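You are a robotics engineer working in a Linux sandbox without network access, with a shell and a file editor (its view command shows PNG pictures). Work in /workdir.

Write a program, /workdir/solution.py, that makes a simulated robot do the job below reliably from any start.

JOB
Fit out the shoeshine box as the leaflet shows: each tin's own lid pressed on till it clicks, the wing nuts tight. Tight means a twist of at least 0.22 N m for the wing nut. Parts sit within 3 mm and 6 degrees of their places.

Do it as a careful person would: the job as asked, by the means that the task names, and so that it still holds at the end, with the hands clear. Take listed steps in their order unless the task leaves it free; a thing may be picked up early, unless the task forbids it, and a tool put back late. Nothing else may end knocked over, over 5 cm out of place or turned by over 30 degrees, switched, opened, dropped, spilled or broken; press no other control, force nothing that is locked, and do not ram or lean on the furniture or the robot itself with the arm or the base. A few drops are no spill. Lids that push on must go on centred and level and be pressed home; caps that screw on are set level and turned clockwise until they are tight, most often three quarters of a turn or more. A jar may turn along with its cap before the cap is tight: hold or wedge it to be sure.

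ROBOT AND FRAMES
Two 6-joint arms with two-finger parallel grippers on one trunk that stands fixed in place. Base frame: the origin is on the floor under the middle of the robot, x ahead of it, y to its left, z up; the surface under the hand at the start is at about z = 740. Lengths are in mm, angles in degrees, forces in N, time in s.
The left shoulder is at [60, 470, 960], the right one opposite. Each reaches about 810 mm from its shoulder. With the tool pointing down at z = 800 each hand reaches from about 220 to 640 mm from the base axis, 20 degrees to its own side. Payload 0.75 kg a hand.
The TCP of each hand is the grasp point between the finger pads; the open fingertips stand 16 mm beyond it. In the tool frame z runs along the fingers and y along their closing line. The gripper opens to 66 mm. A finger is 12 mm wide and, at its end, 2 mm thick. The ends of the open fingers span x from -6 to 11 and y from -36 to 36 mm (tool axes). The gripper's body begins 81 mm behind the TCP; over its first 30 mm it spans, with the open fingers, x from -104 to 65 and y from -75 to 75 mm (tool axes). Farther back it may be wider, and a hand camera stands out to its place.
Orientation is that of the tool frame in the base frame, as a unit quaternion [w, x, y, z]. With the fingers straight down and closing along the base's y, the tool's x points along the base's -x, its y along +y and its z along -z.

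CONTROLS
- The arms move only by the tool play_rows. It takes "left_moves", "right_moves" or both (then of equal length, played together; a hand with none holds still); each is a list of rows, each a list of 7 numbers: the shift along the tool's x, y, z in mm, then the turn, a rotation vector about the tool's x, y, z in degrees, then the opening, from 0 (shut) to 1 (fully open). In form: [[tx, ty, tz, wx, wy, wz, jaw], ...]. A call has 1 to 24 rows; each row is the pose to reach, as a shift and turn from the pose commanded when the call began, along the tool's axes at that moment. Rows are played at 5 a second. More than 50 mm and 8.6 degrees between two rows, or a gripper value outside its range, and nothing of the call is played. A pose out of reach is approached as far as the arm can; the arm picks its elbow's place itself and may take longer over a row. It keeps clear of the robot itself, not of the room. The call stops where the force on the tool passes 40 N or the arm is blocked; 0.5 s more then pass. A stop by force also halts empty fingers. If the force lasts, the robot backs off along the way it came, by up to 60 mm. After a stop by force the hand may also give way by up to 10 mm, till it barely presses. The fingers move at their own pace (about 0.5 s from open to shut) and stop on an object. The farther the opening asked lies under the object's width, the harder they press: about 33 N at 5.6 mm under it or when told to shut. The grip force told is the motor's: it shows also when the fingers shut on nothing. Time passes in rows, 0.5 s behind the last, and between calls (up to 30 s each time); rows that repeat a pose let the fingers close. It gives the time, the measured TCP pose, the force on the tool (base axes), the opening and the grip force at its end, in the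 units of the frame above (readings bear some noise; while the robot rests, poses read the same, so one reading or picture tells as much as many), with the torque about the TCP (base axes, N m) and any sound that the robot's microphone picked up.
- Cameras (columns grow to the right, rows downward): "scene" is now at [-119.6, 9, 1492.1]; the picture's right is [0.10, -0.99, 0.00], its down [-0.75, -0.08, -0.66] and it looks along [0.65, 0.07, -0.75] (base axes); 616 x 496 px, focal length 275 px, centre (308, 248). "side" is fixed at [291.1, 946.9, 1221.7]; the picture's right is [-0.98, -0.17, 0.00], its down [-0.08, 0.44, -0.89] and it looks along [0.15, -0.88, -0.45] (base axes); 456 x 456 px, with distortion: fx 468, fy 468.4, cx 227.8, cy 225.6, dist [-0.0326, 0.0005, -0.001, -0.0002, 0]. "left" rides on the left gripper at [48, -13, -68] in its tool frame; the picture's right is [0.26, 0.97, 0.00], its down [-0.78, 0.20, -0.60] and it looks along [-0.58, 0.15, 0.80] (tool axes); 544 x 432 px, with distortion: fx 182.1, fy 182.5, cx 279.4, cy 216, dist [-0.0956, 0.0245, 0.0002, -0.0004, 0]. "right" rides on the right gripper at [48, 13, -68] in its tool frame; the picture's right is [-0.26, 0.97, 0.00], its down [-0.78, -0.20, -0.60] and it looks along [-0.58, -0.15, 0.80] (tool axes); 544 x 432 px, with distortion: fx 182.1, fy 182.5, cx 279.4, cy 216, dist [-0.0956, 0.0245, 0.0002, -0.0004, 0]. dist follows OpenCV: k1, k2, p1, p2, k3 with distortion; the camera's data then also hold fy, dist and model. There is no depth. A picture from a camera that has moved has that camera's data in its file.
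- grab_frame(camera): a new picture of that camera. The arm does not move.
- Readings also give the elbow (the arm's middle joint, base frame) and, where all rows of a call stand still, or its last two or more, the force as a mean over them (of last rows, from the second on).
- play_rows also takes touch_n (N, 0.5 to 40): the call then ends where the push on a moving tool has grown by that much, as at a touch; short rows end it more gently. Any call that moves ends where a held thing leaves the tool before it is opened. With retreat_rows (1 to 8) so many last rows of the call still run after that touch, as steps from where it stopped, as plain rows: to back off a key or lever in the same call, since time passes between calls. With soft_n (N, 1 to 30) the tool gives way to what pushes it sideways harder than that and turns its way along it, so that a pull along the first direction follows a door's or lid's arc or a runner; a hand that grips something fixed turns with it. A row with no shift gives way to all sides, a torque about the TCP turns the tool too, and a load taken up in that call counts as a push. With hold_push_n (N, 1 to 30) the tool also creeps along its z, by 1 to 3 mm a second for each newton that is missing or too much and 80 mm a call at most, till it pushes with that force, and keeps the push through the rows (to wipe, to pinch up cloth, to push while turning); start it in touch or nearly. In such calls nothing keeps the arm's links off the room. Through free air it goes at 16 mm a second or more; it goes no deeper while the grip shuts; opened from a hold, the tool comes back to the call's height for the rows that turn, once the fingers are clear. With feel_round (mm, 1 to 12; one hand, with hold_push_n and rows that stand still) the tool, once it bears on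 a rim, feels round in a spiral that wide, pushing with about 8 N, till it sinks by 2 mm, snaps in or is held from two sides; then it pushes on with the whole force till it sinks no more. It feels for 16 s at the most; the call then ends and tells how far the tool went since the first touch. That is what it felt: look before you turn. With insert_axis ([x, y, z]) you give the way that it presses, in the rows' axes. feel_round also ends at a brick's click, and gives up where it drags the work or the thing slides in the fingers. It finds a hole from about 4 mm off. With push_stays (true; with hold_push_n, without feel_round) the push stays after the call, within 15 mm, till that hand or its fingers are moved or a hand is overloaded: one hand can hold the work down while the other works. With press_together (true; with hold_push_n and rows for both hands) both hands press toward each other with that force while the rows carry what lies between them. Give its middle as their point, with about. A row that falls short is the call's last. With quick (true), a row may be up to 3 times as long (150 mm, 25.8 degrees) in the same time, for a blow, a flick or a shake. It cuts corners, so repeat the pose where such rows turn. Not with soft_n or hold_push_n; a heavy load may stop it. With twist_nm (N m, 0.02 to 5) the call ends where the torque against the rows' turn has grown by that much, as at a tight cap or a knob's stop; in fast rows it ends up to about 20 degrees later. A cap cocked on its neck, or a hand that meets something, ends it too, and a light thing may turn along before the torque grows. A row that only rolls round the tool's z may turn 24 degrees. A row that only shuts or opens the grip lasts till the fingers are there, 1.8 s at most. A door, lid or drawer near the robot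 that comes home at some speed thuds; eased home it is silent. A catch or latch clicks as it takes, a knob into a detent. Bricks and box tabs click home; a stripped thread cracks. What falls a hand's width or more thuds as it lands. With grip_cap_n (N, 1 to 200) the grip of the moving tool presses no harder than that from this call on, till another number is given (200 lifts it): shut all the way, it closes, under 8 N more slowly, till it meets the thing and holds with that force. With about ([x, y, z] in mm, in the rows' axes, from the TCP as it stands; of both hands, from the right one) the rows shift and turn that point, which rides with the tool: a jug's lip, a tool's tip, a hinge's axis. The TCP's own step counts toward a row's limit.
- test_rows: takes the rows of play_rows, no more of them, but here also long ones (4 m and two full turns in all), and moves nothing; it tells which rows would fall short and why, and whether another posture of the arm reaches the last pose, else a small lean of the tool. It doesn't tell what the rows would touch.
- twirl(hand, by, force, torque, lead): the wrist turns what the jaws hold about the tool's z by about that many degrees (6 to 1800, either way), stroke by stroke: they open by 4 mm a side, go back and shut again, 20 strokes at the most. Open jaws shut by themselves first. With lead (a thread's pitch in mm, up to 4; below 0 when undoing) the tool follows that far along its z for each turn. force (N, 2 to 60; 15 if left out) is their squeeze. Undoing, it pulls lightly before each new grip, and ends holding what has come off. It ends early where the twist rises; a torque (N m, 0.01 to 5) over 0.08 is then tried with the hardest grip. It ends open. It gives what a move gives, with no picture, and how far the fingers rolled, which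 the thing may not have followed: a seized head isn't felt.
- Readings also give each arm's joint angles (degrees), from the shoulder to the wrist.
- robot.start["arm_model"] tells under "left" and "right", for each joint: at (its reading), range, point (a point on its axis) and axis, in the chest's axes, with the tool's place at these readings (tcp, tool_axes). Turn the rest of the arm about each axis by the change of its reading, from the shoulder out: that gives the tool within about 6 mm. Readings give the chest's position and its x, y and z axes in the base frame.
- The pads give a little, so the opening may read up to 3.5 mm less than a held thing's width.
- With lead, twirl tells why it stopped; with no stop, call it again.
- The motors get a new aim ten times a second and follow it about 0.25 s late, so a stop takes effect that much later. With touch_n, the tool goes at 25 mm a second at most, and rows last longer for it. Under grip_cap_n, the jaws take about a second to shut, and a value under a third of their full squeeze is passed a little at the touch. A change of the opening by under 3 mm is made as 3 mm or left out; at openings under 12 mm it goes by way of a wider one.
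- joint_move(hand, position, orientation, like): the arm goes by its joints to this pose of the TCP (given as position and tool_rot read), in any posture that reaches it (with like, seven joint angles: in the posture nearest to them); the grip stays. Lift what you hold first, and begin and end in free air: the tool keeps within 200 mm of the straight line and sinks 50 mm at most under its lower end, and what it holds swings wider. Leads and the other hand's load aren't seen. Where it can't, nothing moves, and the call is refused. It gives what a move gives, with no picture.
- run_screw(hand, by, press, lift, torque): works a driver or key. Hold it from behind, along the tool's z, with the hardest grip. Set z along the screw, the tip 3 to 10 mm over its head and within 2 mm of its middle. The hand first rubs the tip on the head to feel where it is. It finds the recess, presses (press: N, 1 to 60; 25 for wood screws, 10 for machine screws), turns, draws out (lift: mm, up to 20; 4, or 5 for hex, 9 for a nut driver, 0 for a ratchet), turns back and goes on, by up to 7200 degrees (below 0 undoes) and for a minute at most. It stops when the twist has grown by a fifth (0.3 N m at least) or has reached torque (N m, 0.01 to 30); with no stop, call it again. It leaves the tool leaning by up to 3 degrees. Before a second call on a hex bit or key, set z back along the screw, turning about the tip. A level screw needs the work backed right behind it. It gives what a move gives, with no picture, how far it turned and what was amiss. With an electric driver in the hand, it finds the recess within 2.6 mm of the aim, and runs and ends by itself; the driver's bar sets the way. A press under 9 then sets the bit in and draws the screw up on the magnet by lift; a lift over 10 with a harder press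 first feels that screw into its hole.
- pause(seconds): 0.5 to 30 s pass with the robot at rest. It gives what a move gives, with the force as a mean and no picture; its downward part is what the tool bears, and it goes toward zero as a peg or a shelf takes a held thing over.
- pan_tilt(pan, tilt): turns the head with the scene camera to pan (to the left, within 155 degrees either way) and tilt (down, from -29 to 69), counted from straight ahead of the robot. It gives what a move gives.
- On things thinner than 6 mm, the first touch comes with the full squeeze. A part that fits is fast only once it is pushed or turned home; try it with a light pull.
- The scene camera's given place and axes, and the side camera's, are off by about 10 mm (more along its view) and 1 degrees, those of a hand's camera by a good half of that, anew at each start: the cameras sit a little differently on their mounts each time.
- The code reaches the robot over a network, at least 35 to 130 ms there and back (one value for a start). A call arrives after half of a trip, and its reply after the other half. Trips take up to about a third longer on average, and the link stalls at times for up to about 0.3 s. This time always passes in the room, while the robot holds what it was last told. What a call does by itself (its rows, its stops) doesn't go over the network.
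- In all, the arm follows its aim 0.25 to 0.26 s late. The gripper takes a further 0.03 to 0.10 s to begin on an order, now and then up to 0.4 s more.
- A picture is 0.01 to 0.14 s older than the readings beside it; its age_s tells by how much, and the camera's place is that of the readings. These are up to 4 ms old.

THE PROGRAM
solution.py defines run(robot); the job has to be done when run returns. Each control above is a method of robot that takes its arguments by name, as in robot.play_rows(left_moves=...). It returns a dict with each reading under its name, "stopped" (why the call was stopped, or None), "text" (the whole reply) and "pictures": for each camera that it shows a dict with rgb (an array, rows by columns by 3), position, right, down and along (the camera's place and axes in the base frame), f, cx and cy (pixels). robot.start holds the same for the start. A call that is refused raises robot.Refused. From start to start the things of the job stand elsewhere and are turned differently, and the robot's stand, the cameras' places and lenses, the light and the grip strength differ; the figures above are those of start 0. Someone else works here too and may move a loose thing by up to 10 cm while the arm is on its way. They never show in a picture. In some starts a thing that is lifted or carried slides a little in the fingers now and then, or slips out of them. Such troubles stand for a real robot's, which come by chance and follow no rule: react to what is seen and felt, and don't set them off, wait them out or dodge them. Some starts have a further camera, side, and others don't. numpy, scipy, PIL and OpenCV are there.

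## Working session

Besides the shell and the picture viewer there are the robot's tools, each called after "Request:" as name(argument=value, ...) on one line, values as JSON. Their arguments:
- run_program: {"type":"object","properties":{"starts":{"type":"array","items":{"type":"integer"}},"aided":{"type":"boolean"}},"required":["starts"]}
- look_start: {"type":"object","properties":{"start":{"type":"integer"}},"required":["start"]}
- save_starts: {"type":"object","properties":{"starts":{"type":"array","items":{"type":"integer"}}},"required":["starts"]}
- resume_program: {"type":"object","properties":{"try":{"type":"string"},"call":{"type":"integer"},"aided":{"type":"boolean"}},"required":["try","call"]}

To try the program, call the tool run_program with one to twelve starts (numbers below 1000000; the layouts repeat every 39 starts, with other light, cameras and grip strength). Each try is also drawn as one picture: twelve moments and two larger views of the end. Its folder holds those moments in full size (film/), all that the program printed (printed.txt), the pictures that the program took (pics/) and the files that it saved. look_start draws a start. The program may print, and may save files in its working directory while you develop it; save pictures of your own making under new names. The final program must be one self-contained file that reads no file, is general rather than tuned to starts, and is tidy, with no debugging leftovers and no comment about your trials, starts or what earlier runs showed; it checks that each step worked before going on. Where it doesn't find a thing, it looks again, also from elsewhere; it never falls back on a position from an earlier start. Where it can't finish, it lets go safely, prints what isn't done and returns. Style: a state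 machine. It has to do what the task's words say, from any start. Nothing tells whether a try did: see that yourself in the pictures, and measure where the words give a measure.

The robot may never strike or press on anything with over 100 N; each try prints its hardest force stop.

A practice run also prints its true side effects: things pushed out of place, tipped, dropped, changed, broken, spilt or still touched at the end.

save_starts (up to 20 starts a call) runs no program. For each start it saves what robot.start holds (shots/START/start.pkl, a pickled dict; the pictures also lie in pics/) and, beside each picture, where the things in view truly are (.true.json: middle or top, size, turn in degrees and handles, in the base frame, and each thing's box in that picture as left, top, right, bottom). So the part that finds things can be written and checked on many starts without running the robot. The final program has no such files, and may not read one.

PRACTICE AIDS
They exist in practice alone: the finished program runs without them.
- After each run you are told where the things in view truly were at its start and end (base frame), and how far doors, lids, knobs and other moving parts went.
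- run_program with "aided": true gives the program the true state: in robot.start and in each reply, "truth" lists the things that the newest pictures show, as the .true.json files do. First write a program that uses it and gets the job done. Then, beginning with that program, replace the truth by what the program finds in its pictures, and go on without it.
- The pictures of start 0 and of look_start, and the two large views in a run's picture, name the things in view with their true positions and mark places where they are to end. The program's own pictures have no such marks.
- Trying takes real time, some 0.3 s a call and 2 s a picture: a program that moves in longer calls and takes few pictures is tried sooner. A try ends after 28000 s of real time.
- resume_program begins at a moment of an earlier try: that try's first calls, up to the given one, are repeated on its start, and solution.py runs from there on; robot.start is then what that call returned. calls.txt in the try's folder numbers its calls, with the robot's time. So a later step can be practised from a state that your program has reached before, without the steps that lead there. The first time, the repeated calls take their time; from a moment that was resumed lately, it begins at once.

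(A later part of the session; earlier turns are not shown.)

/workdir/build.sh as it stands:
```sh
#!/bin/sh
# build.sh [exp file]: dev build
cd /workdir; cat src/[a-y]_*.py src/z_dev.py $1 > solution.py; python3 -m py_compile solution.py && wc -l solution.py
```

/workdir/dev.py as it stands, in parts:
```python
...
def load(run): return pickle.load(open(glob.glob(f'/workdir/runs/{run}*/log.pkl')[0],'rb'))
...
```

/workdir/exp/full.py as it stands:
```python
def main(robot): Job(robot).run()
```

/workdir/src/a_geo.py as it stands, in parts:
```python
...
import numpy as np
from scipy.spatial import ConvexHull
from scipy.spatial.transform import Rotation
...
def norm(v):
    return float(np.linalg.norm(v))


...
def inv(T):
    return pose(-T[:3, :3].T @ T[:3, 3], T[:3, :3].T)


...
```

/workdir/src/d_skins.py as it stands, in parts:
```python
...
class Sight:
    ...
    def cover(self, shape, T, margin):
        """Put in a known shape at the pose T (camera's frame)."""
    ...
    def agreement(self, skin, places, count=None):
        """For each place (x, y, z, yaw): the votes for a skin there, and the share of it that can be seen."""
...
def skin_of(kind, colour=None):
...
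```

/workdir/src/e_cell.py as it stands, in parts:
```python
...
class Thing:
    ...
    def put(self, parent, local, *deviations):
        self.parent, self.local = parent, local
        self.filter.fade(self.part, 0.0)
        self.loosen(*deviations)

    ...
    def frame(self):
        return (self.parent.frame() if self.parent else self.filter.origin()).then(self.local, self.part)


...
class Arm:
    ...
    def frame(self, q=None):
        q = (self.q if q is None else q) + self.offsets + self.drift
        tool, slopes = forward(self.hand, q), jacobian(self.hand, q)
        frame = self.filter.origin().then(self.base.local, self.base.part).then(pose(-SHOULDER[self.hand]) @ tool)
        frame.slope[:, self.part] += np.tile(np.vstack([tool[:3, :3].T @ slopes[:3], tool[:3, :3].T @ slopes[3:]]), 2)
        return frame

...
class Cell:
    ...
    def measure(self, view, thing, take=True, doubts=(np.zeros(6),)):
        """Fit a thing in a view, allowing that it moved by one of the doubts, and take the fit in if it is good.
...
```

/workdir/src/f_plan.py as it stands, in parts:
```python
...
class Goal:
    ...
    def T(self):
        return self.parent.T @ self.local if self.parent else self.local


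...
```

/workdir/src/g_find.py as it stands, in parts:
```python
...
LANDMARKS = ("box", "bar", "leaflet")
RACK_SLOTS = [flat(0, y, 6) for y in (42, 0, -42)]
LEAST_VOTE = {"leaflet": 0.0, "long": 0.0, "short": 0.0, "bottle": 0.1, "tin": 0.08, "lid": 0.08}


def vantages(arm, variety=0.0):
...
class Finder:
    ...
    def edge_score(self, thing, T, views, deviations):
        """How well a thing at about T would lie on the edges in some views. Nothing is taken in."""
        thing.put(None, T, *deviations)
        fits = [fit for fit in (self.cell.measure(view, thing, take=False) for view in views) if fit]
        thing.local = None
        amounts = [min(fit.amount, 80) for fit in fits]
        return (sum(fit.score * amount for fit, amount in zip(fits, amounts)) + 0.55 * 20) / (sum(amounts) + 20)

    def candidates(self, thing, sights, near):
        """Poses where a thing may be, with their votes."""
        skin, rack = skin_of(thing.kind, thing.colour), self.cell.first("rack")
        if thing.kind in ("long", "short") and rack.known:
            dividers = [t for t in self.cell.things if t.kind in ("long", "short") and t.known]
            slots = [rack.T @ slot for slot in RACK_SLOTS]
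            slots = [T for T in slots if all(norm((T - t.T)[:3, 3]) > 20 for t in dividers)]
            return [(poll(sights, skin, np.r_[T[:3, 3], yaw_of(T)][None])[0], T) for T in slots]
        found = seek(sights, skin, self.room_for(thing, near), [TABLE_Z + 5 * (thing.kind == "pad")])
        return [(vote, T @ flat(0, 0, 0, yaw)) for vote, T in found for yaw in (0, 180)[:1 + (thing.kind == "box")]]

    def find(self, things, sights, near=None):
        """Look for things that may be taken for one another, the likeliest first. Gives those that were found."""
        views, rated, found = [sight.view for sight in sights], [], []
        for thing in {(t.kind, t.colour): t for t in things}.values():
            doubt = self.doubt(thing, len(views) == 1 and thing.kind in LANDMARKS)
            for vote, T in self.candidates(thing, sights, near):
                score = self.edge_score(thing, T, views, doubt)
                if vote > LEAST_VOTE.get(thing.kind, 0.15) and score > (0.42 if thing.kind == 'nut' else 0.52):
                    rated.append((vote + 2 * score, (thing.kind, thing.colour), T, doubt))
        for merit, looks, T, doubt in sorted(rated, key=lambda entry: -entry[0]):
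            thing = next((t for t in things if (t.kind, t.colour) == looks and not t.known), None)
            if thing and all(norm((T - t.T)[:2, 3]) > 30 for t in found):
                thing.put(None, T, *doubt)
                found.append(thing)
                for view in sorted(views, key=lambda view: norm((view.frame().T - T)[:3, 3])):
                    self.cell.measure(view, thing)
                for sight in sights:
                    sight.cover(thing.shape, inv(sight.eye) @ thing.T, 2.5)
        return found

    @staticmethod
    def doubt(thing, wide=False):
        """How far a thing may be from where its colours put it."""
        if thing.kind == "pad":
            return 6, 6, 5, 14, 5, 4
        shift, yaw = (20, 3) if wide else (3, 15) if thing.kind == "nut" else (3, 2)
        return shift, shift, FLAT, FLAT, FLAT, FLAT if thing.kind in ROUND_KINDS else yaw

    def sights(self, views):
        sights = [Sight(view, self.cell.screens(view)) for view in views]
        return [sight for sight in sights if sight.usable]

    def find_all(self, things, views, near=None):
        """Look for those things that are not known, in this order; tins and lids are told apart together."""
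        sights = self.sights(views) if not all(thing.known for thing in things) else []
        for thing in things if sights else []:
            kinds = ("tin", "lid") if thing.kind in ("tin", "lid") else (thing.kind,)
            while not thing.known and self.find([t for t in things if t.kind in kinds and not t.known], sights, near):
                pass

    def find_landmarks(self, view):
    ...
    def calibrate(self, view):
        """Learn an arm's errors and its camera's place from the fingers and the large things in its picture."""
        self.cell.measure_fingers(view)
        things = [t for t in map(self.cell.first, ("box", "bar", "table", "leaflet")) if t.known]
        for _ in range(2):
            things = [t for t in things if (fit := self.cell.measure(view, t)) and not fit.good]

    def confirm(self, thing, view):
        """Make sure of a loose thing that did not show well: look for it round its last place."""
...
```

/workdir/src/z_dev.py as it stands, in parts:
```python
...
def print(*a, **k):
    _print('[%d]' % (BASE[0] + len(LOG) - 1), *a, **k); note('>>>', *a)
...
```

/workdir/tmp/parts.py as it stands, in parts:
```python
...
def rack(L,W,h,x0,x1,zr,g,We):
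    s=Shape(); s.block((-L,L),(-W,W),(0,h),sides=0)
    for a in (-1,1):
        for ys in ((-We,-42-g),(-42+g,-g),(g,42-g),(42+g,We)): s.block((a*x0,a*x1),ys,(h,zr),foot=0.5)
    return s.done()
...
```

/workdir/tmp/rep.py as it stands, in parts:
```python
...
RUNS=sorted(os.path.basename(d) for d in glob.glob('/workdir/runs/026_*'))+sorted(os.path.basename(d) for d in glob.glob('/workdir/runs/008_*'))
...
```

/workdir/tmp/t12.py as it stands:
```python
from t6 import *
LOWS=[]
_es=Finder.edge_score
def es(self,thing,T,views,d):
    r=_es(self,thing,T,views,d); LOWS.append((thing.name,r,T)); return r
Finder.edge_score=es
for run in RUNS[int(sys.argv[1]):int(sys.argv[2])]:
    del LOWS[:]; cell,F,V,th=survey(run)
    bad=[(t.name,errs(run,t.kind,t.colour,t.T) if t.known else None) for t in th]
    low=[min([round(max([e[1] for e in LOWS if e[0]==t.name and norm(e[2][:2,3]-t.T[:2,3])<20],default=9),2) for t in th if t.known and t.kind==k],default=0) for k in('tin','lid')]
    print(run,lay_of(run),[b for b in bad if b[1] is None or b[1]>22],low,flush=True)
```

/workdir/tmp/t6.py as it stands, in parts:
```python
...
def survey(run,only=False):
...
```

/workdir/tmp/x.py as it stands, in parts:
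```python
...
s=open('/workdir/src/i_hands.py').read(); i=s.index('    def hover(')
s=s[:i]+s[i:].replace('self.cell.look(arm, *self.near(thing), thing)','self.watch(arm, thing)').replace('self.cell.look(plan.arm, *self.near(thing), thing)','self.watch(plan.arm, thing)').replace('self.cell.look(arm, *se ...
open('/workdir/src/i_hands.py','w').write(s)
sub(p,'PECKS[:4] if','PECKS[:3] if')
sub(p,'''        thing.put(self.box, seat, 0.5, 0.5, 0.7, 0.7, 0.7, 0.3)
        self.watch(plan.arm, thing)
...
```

```bash
cd /workdir && cat > tmp/t14.py <<'E'
from t6 import *
run=RUNS[int(sys.argv[1])]; cell,F,V,th=survey(run)
print([(t.name,t.T[:2,3].round().tolist()) for t in th if t.known and t.T[1,3]>0])
for t in th:
    if t.kind in('tin','lid'): t.local=None
S=F.sights(V)
for kind,p in (('tin',(399,518)),('lid',(678,442))):
    print(kind,[np.round(np.ravel(s.agreement(skin_of(kind,'black'),np.array([[*p,740,0.]]))),2).tolist() for s in S])
print([v.frame().T[:3,3].round().tolist() for v in V[:5]])
E
./py tmp/t14.py 11 > tmp/o1.txt 2>&1 & SRC=/workdir/src_bak8 ./py tmp/t14.py 11 > tmp/o2.txt 2>&1; wait; cat tmp/o1.txt tmp/o2.txt | cut -c1-500
```

```text
[('box', [598.0, 44.0]), ('bar', [352.0, 37.0]), ('bottleblu', [732.0, 355.0]), ('bottlered', [662.0, 280.0]), ('tinbla', [670.0, 440.0]), ('lidbla', [406.0, 525.0]), ('tinbro', [501.0, 431.0]), ('lidbro', [346.0, 289.0]), ('tinneu', [439.0, 292.0]), ('lidneu', [383.0, 425.0]), ('dauber', [412.0, 2.0])]
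tin [[0.73, 1.0], [0.82, 1.0], [0.0, 0.0], [0.0, 0.0], [0.0, 0.0], [0.0, 0.0], [0.0, 0.0], [0.0, 0.0], [0.45, 0.91]]
lid [[0.74, 1.0], [0.73, 1.0], [0.81, 1.0], [0.69, 1.0], [0.0, 0.0], [0.0, 0.0], [0.0, 0.0], [-0.02, 0.81], [-0.06, 1.0]]
[[-118.0, -1.0, 1487.0], [273.0, 435.0, 1055.0], [398.0, 369.0, 1033.0], [354.0, 172.0, 1048.0], [301.0, 137.0, 1016.0]]
[('box', [597.0, 44.0]), ('bar', [352.0, 37.0]), ('bottleblu', [732.0, 355.0]), ('bottlered', [661.0, 281.0]), ('tinbla', [402.0, 523.0]), ('lidbla', [681.0, 444.0]), ('tinbro', [500.0, 431.0]), ('lidbro', [345.0, 289.0]), ('tinneu', [436.0, 288.0]), ('lidneu', [385.0, 425.0]), ('dauber', [412.0, 2.0])]
tin [[0.78, 1.0], [0.87, 1.0], [0.0, 0.0], [0.0, 0.0], [0.0, 0.0], [0.0, 0.0], [0.0, 0.0], [0.0, 0.0], [0.46, 0.93]]
lid [[0.8, 1.0], [0.86, 1.0], [0.9, 1.0], [0.81, 1.0], [0.0, 0.0], [0.0, 0.0], [0.0, 0.0], [0.13, 0.76], [-0.02, 1.0]]
[[-118.0, -2.0, 1487.0], [271.0, 435.0, 1055.0], [397.0, 369.0, 1034.0], [354.0, 172.0, 1048.0], [300.0, 137.0, 1017.0]]
```

```bash
cd /workdir && cat > tmp/e1.py <<'E'
from tmp.ed import *
cut('g_find.py','    def find(self','    @staticmethod\n    def doubt','''    def find(self, things, sights, near=None):
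        """Look for things that may be taken for one another, and share the places out among them. Gives those found."""
        views, places, rated = [sight.view for sight in sights], [], {}
        for looks, thing in {(t.kind, t.colour): t for t in things}.items():
            doubt = self.doubt(thing, len(views) == 1 and thing.kind in LANDMARKS)
            for vote, T in self.candidates(thing, sights, near):
                score = self.edge_score(thing, T, views, doubt)
                if vote > LEAST_VOTE.get(thing.kind, 0.15) and score > LEAST_SCORE.get(thing.kind, 0.52):
                    places += [T] * all(norm((T - place)[:2, 3]) > 30 for place in places)
                    key = looks, int(np.argmin([norm((T - place)[:2, 3]) for place in places]))
                    rated[key] = max(rated.get(key, (0,)), (vote + 2 * score, T, doubt), key=lambda entry: entry[0])
        table = [[rated.get(((t.kind, t.colour), k), (0,)) for k in range(len(places))] for t in things]
        merits = np.array([[max(0, entry[0] - 1.0) for entry in row] for row in table])
        pairs = [pair for pair in zip(*linear_sum_assignment(merits, maximize=True)) if merits[pair]]
        for row, column in pairs:
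            thing, (_, T, doubt) = things[row], table[row][column]
            thing.put(None, T, *doubt)
            for view in sorted(views, key=lambda view: norm((view.frame().T - T)[:3, 3])):
                self.cell.measure(view, thing)
            for sight in sights:
                sight.cover(thing.shape, inv(sight.eye) @ thing.T, 2.5)
        return [things[row] for row, _ in pairs]

''')
sub('g_find.py','''"lid": 0.08}
''','''"lid": 0.08}
LEAST_SCORE = {"nut": 0.42, "lid": 0.48}
''')
sub('g_find.py','''        if thing.kind in ("long", "short") and rack.known:''','''        if thing.kind in ("long", "short"):''')
sub('g_find.py','for slot in RACK_SLOTS]','for slot in RACK_SLOTS if rack.known]')
sub('g_find.py','''            while not thing.known and self.find([t for t in things if t.kind in kinds and not t.known], sights, near):
                pass
''','''            for _ in range(2):
                if not thing.known:
                    self.find([t for t in things if t.kind in kinds and not t.known], sights, near)
''')
sub('a_geo.py','from scipy.spatial import ConvexHull','from scipy.optimize import linear_sum_assignment\nfrom scipy.spatial import ConvexHull')
sub('g_find.py','among them. Gives those found.','among them.')
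sub('g_find.py','''        return [things[row] for row, _ in pairs]
''','')
E
./py tmp/e1.py; (./py tmp/t12.py 0 6 > tmp/o1.txt 2>&1 & ./py tmp/t12.py 6 12 > tmp/o2.txt 2>&1; wait); cat tmp/o1.txt tmp/o2.txt | sed 's/np.float64//g; s/array//g' | cut -c1-200;  ./build.sh "exp/dbg.py exp/full.py"
```

```text
026_start100 22 [] [0.65, 0.51]
026_start101 23 [] [0.62, 0.61]
026_start103 25 [] [0.66, 0.55]
026_start81 3 [] [0.66, 0.66]
026_start84 6 [] [0.64, 0.66]
026_start89 11 [] [0.67, 0.74]
026_start90 12 [] [0.64, 0.64]
026_start91 13 [] [0.7, 0.74]
026_start93 15 [] [0.72, 0.71]
026_start96 18 [] [0.61, 0.68]
026_start98 20 [] [0.64, 0.63]
026_start99 21 [] [0.63, 0.7]
2694 solution.py
```

Request:
run_program(starts=[36,29,40,45], aided=true)

```text
start 36: the program ran to its end; ended at 1076 s after 607 calls; force stops 0; side effects: none; picture: runs/033_start36/film.png
truly, at the start (base frame, mm): shoeshine box middle [470.0, -5.0, 815.0], turned -80.0 degrees; long divider middle [451.0, -223.0, 764.0], turned -2.0 degrees; short divider middle [449.0, -265.0, 764.0], turned -2.0 degrees; short divider middle [448.0, -307.0, 764.0], turned -2.0 degrees; small black polish tin middle [379.0, 315.0, 751.0], turned -66.0 degrees; small brown polish tin middle [507.0, 215.0, 751.0], turned 48.0 degrees; small neutral polish tin middle [522.0, 357.0, 751.0], turned -41.0 degrees; blue-capped bottle middle [602.0, 310.0, 784.0], turned -179.0 degrees; red-capped bottle middle [621.0, 56.0, 784.0], turned -19.0 degrees; round dauber middle [527.0, -479.0, 782.0], turned 22.0 degrees; round dauber middle [719.0, -403.0, 782.0], turned 73.0 degrees; footrest bar middle [285.0, -14.0, 748.0], turned -92.0 degrees; rubber-topped foot pad middle [395.0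, -400.0, 760.0], turned 0.0 degrees; black tin lid middle [520.0, 446.0, 745.0], turned -95.0 degrees; brown tin lid middle [331.0, 215.0, 745.0], turned -179.0 degrees; neutral tin lid middle [269.0, 361.0, 745.0], turned -102.0 degrees
truly, at the end (base frame, mm): shoeshine box middle [425.0, 25.0, 815.0], turned -86.0 degrees; long divider middle [425.0, 25.0, 770.0], turned -86.0 degrees; short divider middle [422.0, 71.0, 770.0], turned -176.0 degrees; short divider middle [429.0, -22.0, 770.0], turned 4.0 degrees; small black polish tin middle [380.0, 115.0, 756.0], turned 149.0 degrees; small brown polish tin middle [387.0, 21.0, 756.0], turned -2.0 degrees; small neutral polish tin middle [394.0, -72.0, 756.0], turned -114.0 degrees; blue-capped bottle middle [589.0, 312.0, 784.0], turned 156.0 degrees; red-capped bottle middle [621.0, 56.0, 784.0], turned -19.0 degrees; round dauber middle [527.0, -479.0, 782.0], turned 22.0 degrees; round dauber middle [719.0, -403.0, 782.0], turned 73.0 degrees; footrest bar middle [285.0, -14.0, 748.0], turned -92.0 degrees; rubber-topped foot pad middle [395.0, -400.0, 760.0], turned 0.0 degrees; black tin lid middle [380.0, 115.0, 764.0], turned -110.0 degrees; brown tin lid middle [387.0, 21.0, 764.0], turned -86.0 degrees; neutral tin lid middle [394.0, -72.0, 764.0], turned -29.0 degrees
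[398] INSERT: the blue-capped bottle does not go in
[438] INSERT: the blue-capped bottle does not go in
[500] INSERT: the blue-capped bottle does not go in
[540] INSERT: the blue-capped bottle does not go in
[593] INSERT: the blue-capped bottle does not go in
[607] not done: blue bottle
[607] not done:  dauber
[607] not done:  dauber
[607] not done: red bottle
[607] not done:  bar
[607] not done:  nut
[607] not done:  nut
[607] not done:  pad
[607] calls 608 real 1170 cpu 90

start 29: the program ran to its end; ended at 1320 s after 891 calls; force stops 1, the hardest at 40 N; side effects: none; picture: runs/033_start29/film.png
truly, at the start (base frame, mm): shoeshine box middle [447.0, 59.0, 815.0], turned -88.0 degrees; long divider middle [455.0, -170.0, 764.0], turned 0.0 degrees; short divider middle [455.0, -212.0, 764.0], turned 0.0 degrees; short divider middle [455.0, -254.0, 764.0], turned 0.0 degrees; small black polish tin middle [419.0, 386.0, 751.0], turned -76.0 degrees; small brown polish tin middle [510.0, 397.0, 751.0], turned -14.0 degrees; small neutral polish tin middle [436.0, 295.0, 751.0], turned -165.0 degrees; blue-capped bottle middle [669.0, 321.0, 784.0], turned -118.0 degrees; red-capped bottle middle [586.0, 341.0, 784.0], turned -6.0 degrees; round dauber middle [676.0, -260.0, 782.0], turned 114.0 degrees; round dauber middle [586.0, 9.0, 782.0], turned -12.0 degrees; footrest bar middle [293.0, 31.0, 748.0], turned -84.0 degrees; rubber-topped foot pad middle [371.0, -445.0, 753.0], turned 11.0 degrees; black tin lid middle [618.0, 443.0, 745.0], turned -43.0 degrees; brown tin lid middle [614.0, 149.0, 745.0], turned -53.0 degrees; neutral tin lid middle [310.0, 425.0, 745.0], turned -59.0 degrees
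truly, at the end (base frame, mm): shoeshine box middle [457.0, 62.0, 815.0], turned -92.0 degrees; long divider middle [457.0, 63.0, 770.0], turned 88.0 degrees; short divider middle [458.0, 109.0, 770.0], turned -2.0 degrees; short divider middle [456.0, 15.0, 770.0], turned 178.0 degrees; small black polish tin middle [421.0, 160.0, 756.0], turned 129.0 degrees; small brown polish tin middle [418.0, 64.0, 756.0], turned -160.0 degrees; small neutral polish tin middle [415.0, -32.0, 756.0], turned -67.0 degrees; blue-capped bottle middle [498.0, 156.0, 789.0], turned -109.0 degrees; red-capped bottle middle [492.0, -32.0, 789.0], turned -104.0 degrees; round dauber middle [495.0, 40.0, 787.0], turned 143.0 degrees; round dauber middle [496.0, 83.0, 787.0], turned 31.0 degrees; footrest bar middle [457.0, 62.0, 870.0], turned 89.0 degrees; rubber-topped foot pad middle [456.0, 62.0, 878.0], turned -91.0 degrees; black tin lid middle [421.0, 160.0, 764.0], turned -50.0 degrees; brown tin lid middle [418.0, 64.0, 764.0], turned 16.0 degrees; neutral tin lid middle [415.0, -32.0, 764.0], turned -178.0 degrees
[489] CHECK: the red-capped bottle does not sit right
[812] SCREW: row 1 steps farther than a row can; nothing moved
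[890] calls 891 real 1229 cpu 73

start 40: the program ran to its end; ended at 1212 s after 831 calls; force stops 0; side effects: none; picture: runs/033_start40/film.png
truly, at the start (base frame, mm): shoeshine box middle [559.0, -81.0, 815.0], turned -178.0 degrees; long divider middle [454.0, -217.0, 764.0], turned 3.0 degrees; short divider middle [456.0, -259.0, 764.0], turned 3.0 degrees; short divider middle [458.0, -301.0, 764.0], turned 3.0 degrees; small black polish tin middle [597.0, 92.0, 751.0], turned -104.0 degrees; small brown polish tin middle [405.0, 411.0, 751.0], turned -179.0 degrees; small neutral polish tin middle [501.0, 174.0, 751.0], turned 43.0 degrees; blue-capped bottle middle [441.0, 526.0, 784.0], turned -80.0 degrees; red-capped bottle middle [478.0, 368.0, 784.0], turned 157.0 degrees; round dauber middle [592.0, -309.0, 782.0], turned 174.0 degrees; round dauber middle [452.0, -521.0, 782.0], turned 61.0 degrees; footrest bar middle [355.0, 0.0, 748.0], turned -90.0 degrees; rubber-topped foot pad middle [458.0, -391.0, 760.0], turned -3.0 degrees; black tin lid middle [322.0, 458.0, 745.0], turned 163.0 degrees; brown tin lid middle [395.0, 283.0, 745.0], turned -101.0 degrees; neutral tin lid middle [562.0, 361.0, 745.0], turned -138.0 degrees
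truly, at the end (base frame, mm): shoeshine box middle [428.0, 31.0, 815.0], turned -80.0 degrees; long divider middle [427.0, 31.0, 770.0], turned 100.0 degrees; short divider middle [420.0, 77.0, 770.0], turned -170.0 degrees; short divider middle [435.0, -15.0, 770.0], turned -170.0 degrees; small black polish tin middle [373.0, 118.0, 756.0], turned -24.0 degrees; small brown polish tin middle [388.0, 25.0, 756.0], turned 86.0 degrees; small neutral polish tin middle [407.0, -70.0, 756.0], turned -2.0 degrees; blue-capped bottle middle [450.0, 132.0, 789.0], turned -160.0 degrees; red-capped bottle middle [483.0, -56.0, 789.0], turned 52.0 degrees; round dauber middle [462.0, 58.0, 787.0], turned 169.0 degrees; round dauber middle [469.0, 17.0, 787.0], turned 62.0 degrees; footrest bar middle [428.0, 32.0, 870.0], turned -80.0 degrees; rubber-topped foot pad middle [428.0, 32.0, 878.0], turned -80.0 degrees; black tin lid middle [373.0, 118.0, 764.0], turned 122.0 degrees; brown tin lid middle [388.0, 25.0, 764.0], turned 75.0 degrees; neutral tin lid middle [407.0, -70.0, 764.0], turned 105.0 degrees
[831] calls 832 real 1101 cpu 74

start 45: the program ran to its end; ended at 411 s after 232 calls; force stops 0; side effects: none; picture: runs/033_start45/film.png
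truly, at the start (base frame, mm): shoeshine box middle [470.0, -17.0, 815.0], turned 90.0 degrees; long divider middle [468.0, -256.0, 764.0], turned -1.0 degrees; short divider middle [467.0, -298.0, 764.0], turned -1.0 degrees; short divider middle [466.0, -340.0, 764.0], turned -1.0 degrees; small black polish tin middle [314.0, 478.0, 751.0], turned 54.0 degrees; small brown polish tin middle [611.0, 187.0, 751.0], turned -53.0 degrees; small neutral polish tin middle [642.0, 354.0, 751.0], turned 74.0 degrees; blue-capped bottle middle [503.0, 261.0, 784.0], turned -129.0 degrees; red-capped bottle middle [620.0, -70.0, 784.0], turned -121.0 degrees; round dauber middle [677.0, -336.0, 782.0], turned -153.0 degrees; round dauber middle [269.0, -387.0, 782.0], turned 145.0 degrees; footrest bar middle [277.0, -80.0, 748.0], turned -89.0 degrees; rubber-topped foot pad middle [622.0, -538.0, 756.0], turned -49.0 degrees; black tin lid middle [421.0, 322.0, 745.0], turned -156.0 degrees; brown tin lid middle [270.0, 220.0, 745.0], turned -75.0 degrees; neutral tin lid middle [361.0, 200.0, 745.0], turned 63.0 degrees
truly, at the end (base frame, mm): shoeshine box middle [419.0, 18.0, 815.0], turned 104.0 degrees; long divider middle [420.0, 17.0, 770.0], turned 104.0 degrees; short divider middle [458.0, -297.0, 764.0], turned -1.0 degrees; short divider middle [466.0, -339.0, 764.0], turned -1.0 degrees; small black polish tin middle [314.0, 478.0, 751.0], turned 54.0 degrees; small brown polish tin middle [611.0, 187.0, 751.0], turned -53.0 degrees; small neutral polish tin middle [642.0, 354.0, 751.0], turned 74.0 degrees; blue-capped bottle middle [503.0, 261.0, 784.0], turned -129.0 degrees; red-capped bottle middle [620.0, -70.0, 784.0], turned -121.0 degrees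; round dauber middle [677.0, -336.0, 782.0], turned -153.0 degrees; round dauber middle [269.0, -387.0, 782.0], turned 145.0 degrees; footrest bar middle [277.0, -80.0, 748.0], turned -89.0 degrees; rubber-topped foot pad middle [622.0, -538.0, 756.0], turned -49.0 degrees; black tin lid middle [421.0, 322.0, 745.0], turned -156.0 degrees; brown tin lid middle [270.0, 220.0, 745.0], turned -75.0 degrees; neutral tin lid middle [306.0, 329.0, 745.0], turned 108.0 degrees
[133] INSERT: the right arm can't reach there
[137] INSERT: the right arm has no free way
[174] INSERT: the right arm can't reach there
[178] INSERT: the right arm has no free way
[216] INSERT: the right arm can't reach there
[220] INSERT: the right arm has no free way
[232] not done:  short
[232] not done:  short
[232] not done: black tin
[232] not done: brown tin
[232] not done: neutral tin
[232] not done: black lid
[232] not done: brown lid
[232] not done: neutral lid
[232] not done: blue bottle
[232] not done:  dauber
[232] not done:  dauber
[232] not done: red bottle
[232] not done:  bar
[232] not done:  nut
[232] not done:  nut
[232] not done:  pad
[232] calls 233 real 419 cpu 40
```

```bash
cd /workdir && cat > tr.sh <<'E'
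#!/bin/sh
# tr.sh RUN from to : trace lines
awk -F'[][]' -v a=$2 -v b=$3 '{split($2,n,"-"); if (n[1]+0>=a && n[1]+0<=b) print}' /workdir/runs/$1*/trace.txt | grep -v "^>>>.*not done" | cut -c1-${4:-175}
E
chmod +x tr.sh; ./tr.sh 033_start40 520 840 | grep -v "LOOK_OVER\|CHECK ->" | sed 's/; the numbers.*//' | cut -c1-150 | head -120; ls runs/033_start40/film
```

```text
[520]   look bar 0.82/98 d (0.0 0.5 0.1 -0.4 -0.4 -0.1)  w53.3
[522]   look box 0.83/43 bar 0.83/100 d (0.1 -0.0 0.1 -0.5 0.0 -0.0) seat (-0.2 -6.8 49.5) tilt 0.7 w53.3
[524]   look box 0.79/83 bar 0.80/100 d (-0.1 -0.0 -0.0 0.0 -0.0 0.0) seat (-2.3 4.9 42.9) tilt 0.0 w53.3
[526]   look box 0.81/80 bar 0.80/100 d (0.6 0.0 -0.0 -0.1 0.1 -0.0) seat (0.3 2.8 34.1) tilt 0.3 w53.3
[534]   look box 0.82/113 bar 0.77/95 d (0.2 -0.0 -0.1 0.3 -0.1 0.0) seat (0.1 0.7 0.8) tilt 0.2 w53.3
[538]   look box 0.83/256 d (0.1 0.0 0.0 0.0 0.0 -0.1)  w66.0
[538]   verify bar ['0.83/256', '0.86/99', '0.86/99W'] d (-0.7 0.2 0.2 -0.1 -0.1 0.0)
== [520-538] t771 cpu1 INSERT -> CHECK (0.8 0.2 0.1) true in box (0.0 0.0 122.0) tilt 0
== [540-540] t777 cpu0 PLAN -> APPROACH wing nut at (289.0 -63.4 740.0) -> box left cost 4.2 lean 0 drop 0
[543]   look box 0.82/84 bar - nut 0.85/52 d (-0.2 -0.1 0.0 -0.0 0.0 0.2)  w30.1
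== [540-543] t785 cpu0 APPROACH -> PICK 
[545]   look nut 0.82/56 d (0.0 -0.0 0.0 -0.0 0.0 0.1)  w30.1
[550]   look nut 0.80/60 d (-0.5 1.0 0.4 -1.1 0.6 -0.1)  w16.4
== [543-550] t792 cpu0 PICK -> INSERT 
[553]   look box 0.83/145 bar 0.93/32 nut 0.77/59 d (-0.0 -0.0 0.0 0.0 -0.2 0.1) seat (-1.3 0.5 42.5) tilt 0.4 w16.4
[555]   look box 0.87/111 bar 0.94/27 nut 0.77/59 d (-0.1 -0.0 0.2 0.1 0.2 -0.0) seat (0.9 0.9 25.1) tilt 0.2 w16.4
[557]   look box 0.89/106 bar 0.95/24 nut 0.83/59 d (-0.1 -0.0 0.2 0.0 0.3 -0.1) seat (0.9 0.8 17.3) tilt 0.3 w16.4
[562]   look box 0.89/77 bar 0.78/22 nut 0.82/59 d (-0.3 0.0 -0.3 -0.0 0.4 0.2) seat (0.2 0.3 7.1) tilt 0.4 w16.4
[570]   look box 0.84/203 bar 0.92/52 nut 0.79/53 d (-0.2 -0.1 -0.3 -0.0 -0.1 1.1) seat (-0.1 0.1 6.5) tilt 0.1 w30.1
== [550-570] t820 cpu1 INSERT -> CHECK (0.2 6.5 0.1) 
[573]   look box 0.84/108 bar 0.77/84 nut 0.81/54 d (0.2 0.1 -0.3 -0.1 0.1 0.2) seat (-0.0 0.0 6.3) tilt 0.1 w50.2
[582]   look box 0.84/67 bar 0.84/77 nut 0.80/60 d (0.0 -0.1 0.0 -0.1 -0.0 -16.6) seat (0.1 0.1 5.8) tilt 0.1 w49.6
[589]   look box 0.76/110 bar 0.92/58 nut 0.76/62 d (0.0 -0.1 0.2 -0.1 -0.0 -12.5) seat (0.1 -0.0 5.5) tilt 0.1 w49.6
[598]   look box 0.81/104 bar 0.89/75 nut 0.82/60 d (-0.0 0.0 -0.0 -0.0 0.0 -13.2) seat (0.1 -0.0 5.0) tilt 0.1 w49.6
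[606]   look box 0.77/107 bar 0.92/61 nut 0.82/60 d (-0.3 0.3 0.1 -0.0 -0.1 -10.7) seat (0.2 0.4 4.6) tilt 0.2 w49.6
[615]   look box 0.83/94 bar 0.90/68 nut 0.82/62 d (0.0 -0.1 -0.1 0.0 0.0 -11.9) seat (0.3 0.5 4.1) tilt 0.2 w49.6
[623]   look box 0.81/91 bar 0.88/75 nut 0.83/61 d (0.0 -0.0 -0.2 0.1 -0.0 -10.9) seat (0.3 0.4 3.4) tilt 0.2 w49.6
[631]   look box 0.80/89 bar 0.88/76 nut 0.78/63 d (0.0 -0.0 -0.0 -0.0 -0.0 -16.6) seat (0.3 0.5 2.9) tilt 0.1 w49.6
[638]   look box 0.79/97 bar 0.91/63 nut 0.79/62 d (-0.0 -0.0 -0.2 -0.0 0.0 -10.9) seat (0.2 0.5 2.3) tilt 0.1 w49.6
[649]   look box 0.83/90 bar 0.87/77 nut 0.81/60 d (0.0 -0.1 0.0 -0.0 -0.0 -20.2) seat (0.3 0.6 1.8) tilt 0.1 w49.6
[656]   look box 0.83/101 bar 0.93/57 nut 0.76/55 d (-0.1 -0.0 -0.1 0.0 -0.0 -16.6) seat (0.2 0.6 1.2) tilt 0.2 w49.6
[659]    !! play_rows stopped in row 13 (left hand): the torque grew by the amount asked; the commanded pose is now the measured one ['stopped in row 
[663]   tighten idle -0.03 from -0.02 to -0.37 in -5 deg True
[664]    !! play_rows stopped in row 1 (left hand): the held thing left the tool; the commanded pose is now the measured one ['stopped in row 1 (left 
[667]   look box 0.84/198 bar 0.83/75 nut 0.84/46 d (0.1 -0.1 -0.1 -0.0 -0.0 -7.1) seat (0.1 0.7 0.8) tilt 0.2 w49.6
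== [669-669] t981 cpu0 PLAN -> APPROACH wing nut at (313.0 -428.2 740.0) -> box right cost 3.9 lean 0 drop 0
[671]   look nut 0.86/50 d (0.1 0.1 0.0 -0.0 0.0 0.3)  w30.7
== [669-671] t984 cpu0 APPROACH -> PICK 
[673]   look nut 0.71/56 d (-0.1 -0.1 0.0 -0.0 0.0 -0.2)  w30.7
[677]   look nut 0.77/55 d (0.2 0.2 0.3 -0.4 0.2 -0.3)  w16.4
== [671-677] t990 cpu0 PICK -> INSERT 
[680]   look box 0.78/216 bar 0.78/129 nut 0.75/56 d (-0.1 -0.1 0.4 -0.4 -0.6 -0.2) seat (-0.8 0.3 45.3) tilt 0.5 w16.4
[682]   look box 0.77/171 bar 0.93/103 nut 0.78/56 d (-0.1 0.0 0.2 -0.1 0.3 -0.1) seat (-0.1 0.4 23.6) tilt 0.2 w16.4
[684]   look box 0.80/166 bar 0.94/94 nut 0.82/56 d (-0.0 -0.0 0.0 -0.1 0.0 -0.1) seat (-0.1 0.1 17.8) tilt 0.4 w16.4
[688]   look box 0.82/163 bar 0.92/86 nut 0.80/56 d (-0.0 0.1 -0.4 -0.0 0.1 0.3) seat (-0.0 -0.3 6.8) tilt 0.1 w16.1
[696]   look box 0.82/137 bar 0.85/30 nut 0.86/53 d (-0.1 -0.2 0.1 0.3 -0.1 0.7) seat (-0.0 -0.2 6.1) tilt 0.3 w30.1
== [677-696] t1018 cpu1 INSERT -> CHECK (0.2 6.1 0.3) 
[699]   look box 0.87/230 bar 0.87/102 nut 0.85/53 d (0.2 -0.0 -0.1 -0.1 -0.0 0.2) seat (0.2 -0.2 6.0) tilt 0.2 w50.2
[706]   look box 0.88/188 bar 0.84/99 nut 0.87/62 d (-0.1 0.0 -0.1 0.1 -0.0 -10.8) seat (0.2 -0.1 5.4) tilt 0.1 w50.5
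[713]   look box 0.89/156 bar 0.88/102 nut 0.85/61 d (0.0 0.0 -0.1 0.0 -0.1 -14.3) seat (0.3 -0.1 4.9) tilt 0.2 w50.5
[724]   look box 0.91/112 bar 0.87/75 nut 0.88/61 d (-0.0 -0.0 0.0 0.0 0.0 -15.9) seat (0.3 -0.1 4.5) tilt 0.2 w50.5
[732]   look box 0.91/112 bar 0.90/73 nut 0.84/62 d (0.0 0.3 0.0 0.0 0.0 -13.8) seat (0.2 0.2 4.1) tilt 0.2 w50.5
[739]   look box 0.88/155 bar 0.83/94 nut 0.88/60 d (0.0 -0.2 0.1 0.1 -0.0 -15.2) seat (0.1 0.4 3.7) tilt 0.1 w50.5
[747]   look box 0.91/114 bar 0.87/90 nut 0.87/63 d (0.0 -0.0 -0.3 0.1 -0.0 -12.4) seat (0.2 0.4 3.0) tilt 0.2 w49.6
[757]   look box 0.88/145 bar 0.84/92 nut 0.85/62 d (0.0 0.1 -0.1 0.0 -0.1 -19.5) seat (0.2 0.3 2.4) tilt 0.1 w49.6
[764]   look box 0.90/116 bar 0.86/73 nut 0.85/63 d (0.1 0.0 0.1 -0.0 0.1 -15.6) seat (0.2 0.4 2.0) tilt 0.1 w49.6
[774]   look box 0.88/111 bar 0.89/74 nut 0.85/63 d (-0.0 0.1 0.0 0.0 -0.1 -10.5) seat (0.3 0.3 1.6) tilt 0.1 w49.6
[783]   look box 0.88/117 bar 0.89/98 nut 0.82/57 d (0.0 -0.0 -0.0 0.1 -0.0 -17.1) seat (0.3 0.3 1.1) tilt 0.1 w49.6
[790]    !! play_rows stopped in row 13 (right hand): the torque grew by the amount asked; the commanded pose is now the measured one ['stopped in row
[794]   tighten idle -0.05 from 0.02 to -0.40 in 5 deg True
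[798]   look box 0.84/136 bar 0.89/36 nut 0.79/41 d (0.1 -0.0 -0.1 -0.0 -0.0 -6.4) seat (0.3 0.1 0.7) tilt 0.1 w49.6
== [800-800] t1176 cpu0 PLAN -> APPROACH foot pad at (457.6 -390.3 748.3) -> box right cost 4.0 lean 30 drop 0
[802]   look pad 0.83/58 d (0.1 -0.0 -0.7 -0.4 -0.8 0.2)  w65.4
== [800-802] t1180 cpu0 APPROACH -> PICK 
[804]   look pad 0.84/58 d (-0.2 0.0 0.0 -0.0 -0.2 0.1)  w65.4
[810]   look pad 0.81/57 d (0.6 -1.2 0.1 -0.9 0.7 -0.2)  w55.2
== [802-810] t1186 cpu0 PICK -> INSERT 
[813]   look box 0.86/136 bar 0.88/19 pad 0.86/57 d (-0.2 -0.1 -0.0 0.0 -0.3 0.0) seat (6.2 1.1 32.1) tilt 1.5 w55.2
[815]   look box 0.86/138 bar 0.82/23 pad 0.85/57 d (0.1 -0.0 -0.0 0.1 0.1 -0.1) seat (-2.0 -1.2 28.4) tilt 0.6 w55.2
[817]   look box 0.85/176 bar 0.86/25 pad 0.84/57 d (0.0 0.0 0.0 0.1 0.1 0.0) seat (-1.7 -0.9 16.5) tilt 0.3 w55.2
[824]   look box 0.83/227 bar 0.90/29 pad 0.76/57 d (0.2 -0.0 -0.0 -0.1 0.3 0.1) seat (-0.3 1.0 1.1) tilt 0.3 w55.2
[828]   look box 0.88/354 d (-0.0 -0.1 -0.0 0.0 -0.0 0.0)  w66.0
[828]   verify pad ['0.88/354', '0.75/58', '0.79/58W'] d (-0.2 0.5 -0.3 0.0 -0.0 -0.1)
== [810-828] t1205 cpu1 INSERT -> CHECK (0.6 -0.3 0.0) true in box (-1.0 0.2 126.0) tilt 0
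== [831-831] t1212 cpu0 PLAN -> FINISH 
== [831-831] t1212 cpu0 FINISH -> DONE 
00_0s.png
01_66s.png
02_112s.png
03_164s.png
04_258s.png
05_398s.png
06_596s.png
07_665s.png
08_742s.png
09_912s.png
10_1092s.png
11_1212s.png
```

View /workdir/runs/033_start40/film.png

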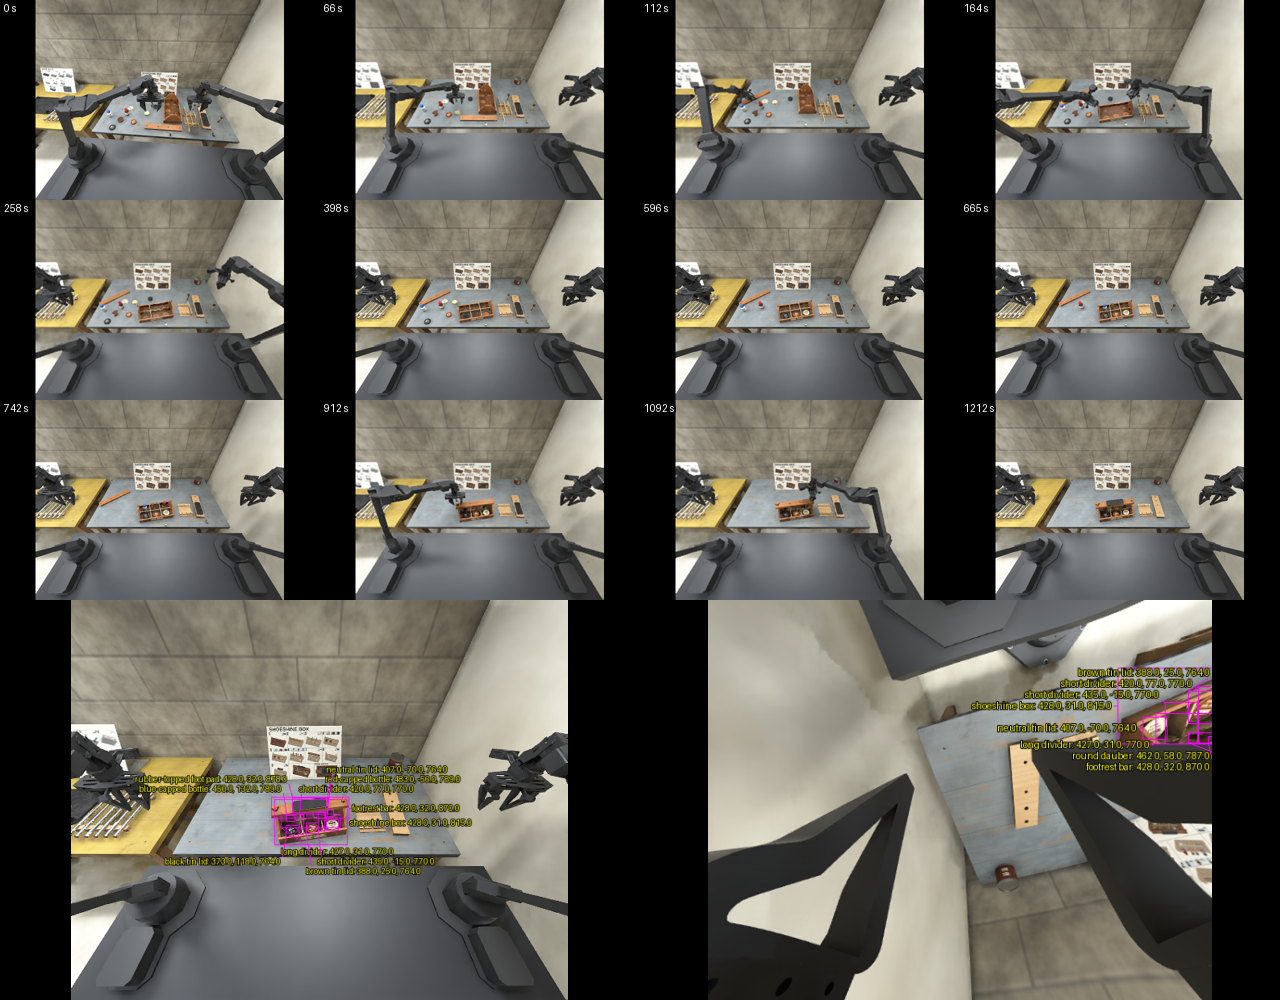

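```bash
cd /workdir && cat > tmp/tw.py <<'E'
from dev import *
L=load(sys.argv[1]); base=int(sys.argv[4]) if len(sys.argv)>4 else 0
for i in range(int(sys.argv[2]),int(sys.argv[3])+1):
    n,k,o=L[i-base]
    for h in [h for h in('left','right') if h+'_moves' in k]:
        r=np.array(k[h+'_moves']); w,x,y,z=o[h+'_tool_rot']; R=Rotation.from_quat([x,y,z,w]).as_matrix()
        print(i,h[0],len(r),'wz %.1f'%r[-1][5],'q5 %.1f'%o[h+'_joint angles'][-1],'tw %.2f'%(R[:,2]@o[h+'_wrist_torque']),'w',o[h+'_gripper_width'],'gf',o[h+'_grip_force'],'z',o[h+'_position'][2],{a:b for a,b in k.items() if 'moves' not in a and a not in('insert_axis','about')} or '',(o['stopped'] or '')[:60],o.get('heard',''))
E
./py tmp/tw.py 033_start40 640 666;  ./py tmp/tw.py 033_start40 784 797; grep tighten runs/033_start29/trace.txt; ./tr.sh 033_start29 800 830 | head -20; ./py tmp/tw.py 033_start29 803 814
```

```text
640 l 1 wz 0.2 q5 44.2 tw 0.01 w 49.6 gf 0.1 z 900.6   
641 l 1 wz -0.2 q5 44.1 tw 0.00 w 49.6 gf 0.1 z 900.8   
642 l 1 wz 0.2 q5 44.0 tw 0.08 w 49.6 gf 0.0 z 901.8   
643 l 1 wz 0.0 q5 44.1 tw 0.01 w 49.6 gf 0.0 z 901.8   
644 l 1 wz -0.0 q5 44.1 tw -0.02 w 19.5 gf 0.1 z 901.6   
645 l 21 wz -155.9 q5 -159.4 tw -0.07 w 19.8 gf 0.5 z 901.4 {'twist_nm': 0.15}  
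646 l 1 wz -9.0 q5 -151.6 tw 0.04 w 19.5 gf 0.0 z 901.5   
647 l 1 wz 0.2 q5 -151.0 tw -0.00 w 49.6 gf 0.1 z 901.7   
648 l 10 wz 164.0 q5 44.2 tw -0.05 w 49.6 gf 0.1 z 901.3   
650 l 3 wz 8.9 q5 35.8 tw -0.02 w 49.6 gf 0.1 z 901.0   
651 l 1 wz -0.2 q5 35.8 tw -0.02 w 19.5 gf 0.0 z 901.1   
652 l 20 wz -164.1 q5 -159.6 tw -0.07 w 19.8 gf 0.4 z 901.4 {'twist_nm': 0.15}  
653 l 1 wz -8.7 q5 -151.8 tw 0.06 w 19.5 gf 0.1 z 901.4   
654 l 1 wz 0.2 q5 -151.4 tw 0.02 w 49.6 gf 0.0 z 901.9   
655 l 10 wz 172.2 q5 35.6 tw -0.03 w 49.6 gf 0.1 z 901.1   
657 l 1 wz -2.4 q5 38.3 tw 0.01 w 49.6 gf 0.1 z 900.6   
658 l 1 wz -0.0 q5 38.3 tw 0.05 w 19.5 gf 0.1 z 900.7   
659 l 20 wz -161.5 q5 -78.0 tw -0.02 w 19.8 gf 0.6 z 901.2 {'twist_nm': 0.15} stopped in row 13 (left hand): the torque grew by the amount 
660 l 1 wz 2.0 q5 -78.6 tw -0.09 w 19.8 gf 0.8 z 901.2   
661 l 1 wz 2.0 q5 -80.2 tw -0.21 w 20.1 gf 2.4 z 901.2   
662 l 1 wz 2.0 q5 -81.2 tw -0.32 w 20.8 gf 4.0 z 901.2   
663 l 1 wz 2.0 q5 -82.9 tw -0.37 w 21.1 gf 4.9 z 901.2   
664 l 1 wz -8.1 q5 -77.8 tw -0.01 w 19.5 gf 0.0 z 901.1  stopped in row 1 (left hand): the held thing left the tool;  
665 l 1 wz 0.0 q5 -77.7 tw -0.00 w 49.6 gf 0.0 z 901.1   
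666 l 5 wz -0.0 q5 -77.7 tw 0.07 w 49.6 gf 0.0 z 932.2   
784 r 2 wz 6.9 q5 -38.7 tw -0.02 w 49.6 gf 0.0 z 897.5   
785 r 1 wz 0.2 q5 -38.6 tw -0.01 w 49.6 gf 0.1 z 899.1   
786 r 1 wz 0.2 q5 -38.6 tw 0.01 w 49.6 gf 0.1 z 899.0   
787 r 1 wz -0.2 q5 -38.3 tw 0.02 w 49.6 gf 0.1 z 900.2   
788 r 1 wz -0.2 q5 -38.3 tw 0.01 w 49.6 gf 0.1 z 900.0   
789 r 1 wz 0.0 q5 -38.3 tw -0.03 w 19.5 gf 0.1 z 899.4   
790 r 20 wz -161.5 q5 74.9 tw 0.02 w 19.5 gf 0.1 z 902.7 {'twist_nm': 0.15} stopped in row 13 (right hand): the torque grew by the amoun 
791 r 1 wz 2.0 q5 76.7 tw 0.00 w 19.5 gf 0.0 z 902.7   
792 r 1 wz 2.0 q5 78.4 tw -0.03 w 19.5 gf 0.5 z 902.7   
793 r 1 wz 2.0 q5 79.6 tw -0.22 w 20.1 gf 2.4 z 902.7   
794 r 1 wz 2.0 q5 80.3 tw -0.40 w 20.1 gf 2.1 z 902.7   
795 r 1 wz -8.1 q5 75.3 tw 0.00 w 19.5 gf 0.0 z 902.7   
796 r 1 wz 3.0 q5 77.8 tw -0.02 w 49.6 gf 0.0 z 902.8   
797 r 5 wz 3.0 q5 80.2 tw 0.00 w 49.6 gf 0.0 z 934.3   
[699]   tighten idle -0.04 from -0.00 to -0.40 in -7 deg True
[852]   tighten idle -0.04 from 0.01 to -0.40 in 7 deg True
[808]   look box 0.88/193 bar 0.87/95 nut 0.87/58 d (0.0 -0.1 -0.1 -0.0 0.1 -10.8) seat (0.1 0.4 2.4) tilt 0.2 w49.5
== [812-814] t1194 cpu0 RECOVER -> LOOK_OVER 
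== [814-816] t1199 cpu0 LOOK_OVER -> PLAN 
== [816-816] t1199 cpu0 PLAN -> CHECK 
== [816-816] t1199 cpu0 CHECK -> SCREW 
[818]   look box 0.86/229 bar 0.82/96 nut 0.85/54 d (-0.0 0.1 -0.0 0.0 0.0 -12.3) seat (0.2 0.3 1.9) tilt 0.2 w49.7
[826]   look box 0.87/200 bar 0.86/98 nut 0.86/59 d (-0.0 -0.1 0.0 -0.0 0.1 -13.0) seat (0.2 0.3 1.5) tilt 0.3 w49.7
== [816-856] t1257 cpu1 SCREW -> LOOK_OVER (453.2 -87.9 878.0) 
803 r 1 wz 0.0 q5 -44.6 tw -0.01 w 19.5 gf 0.0 z 902.1   
804 r 21 wz -155.3 q5 159.7 tw -0.06 w 19.9 gf 1.0 z 899.7 {'twist_nm': 0.15}  
805 r 1 wz -8.5 q5 152.0 tw 0.02 w 19.5 gf 0.1 z 899.5   
806 r 1 wz 0.3 q5 152.0 tw 0.01 w 49.5 gf 0.1 z 898.9   
807 r 10 wz 163.7 q5 -44.1 tw -0.00 w 49.5 gf 0.1 z 898.1   
809 r 2 wz -0.3 q5 -44.7 tw 0.01 w 49.5 gf 0.0 z 900.8   
810 r 1 wz 0.1 q5 -44.8 tw 0.03 w 49.5 gf 0.0 z 903.8   
811 r 1 wz 0.0 q5 -44.8 tw 0.01 w 19.5 gf 0.1 z 904.1   
812 r 21 wz -155.2 q5 159.5 tw -0.03 w 19.6 gf 0.2 z 904.7 {'twist_nm': 0.15}  
813 r 1 wz -0.5 q5 159.7 tw -0.02 w 27.7 gf 0.0 z 905.0   
814 r 6 wz 0.1 q5 159.3 tw 0.00 w 27.7 gf 0.1 z 946.9   
```

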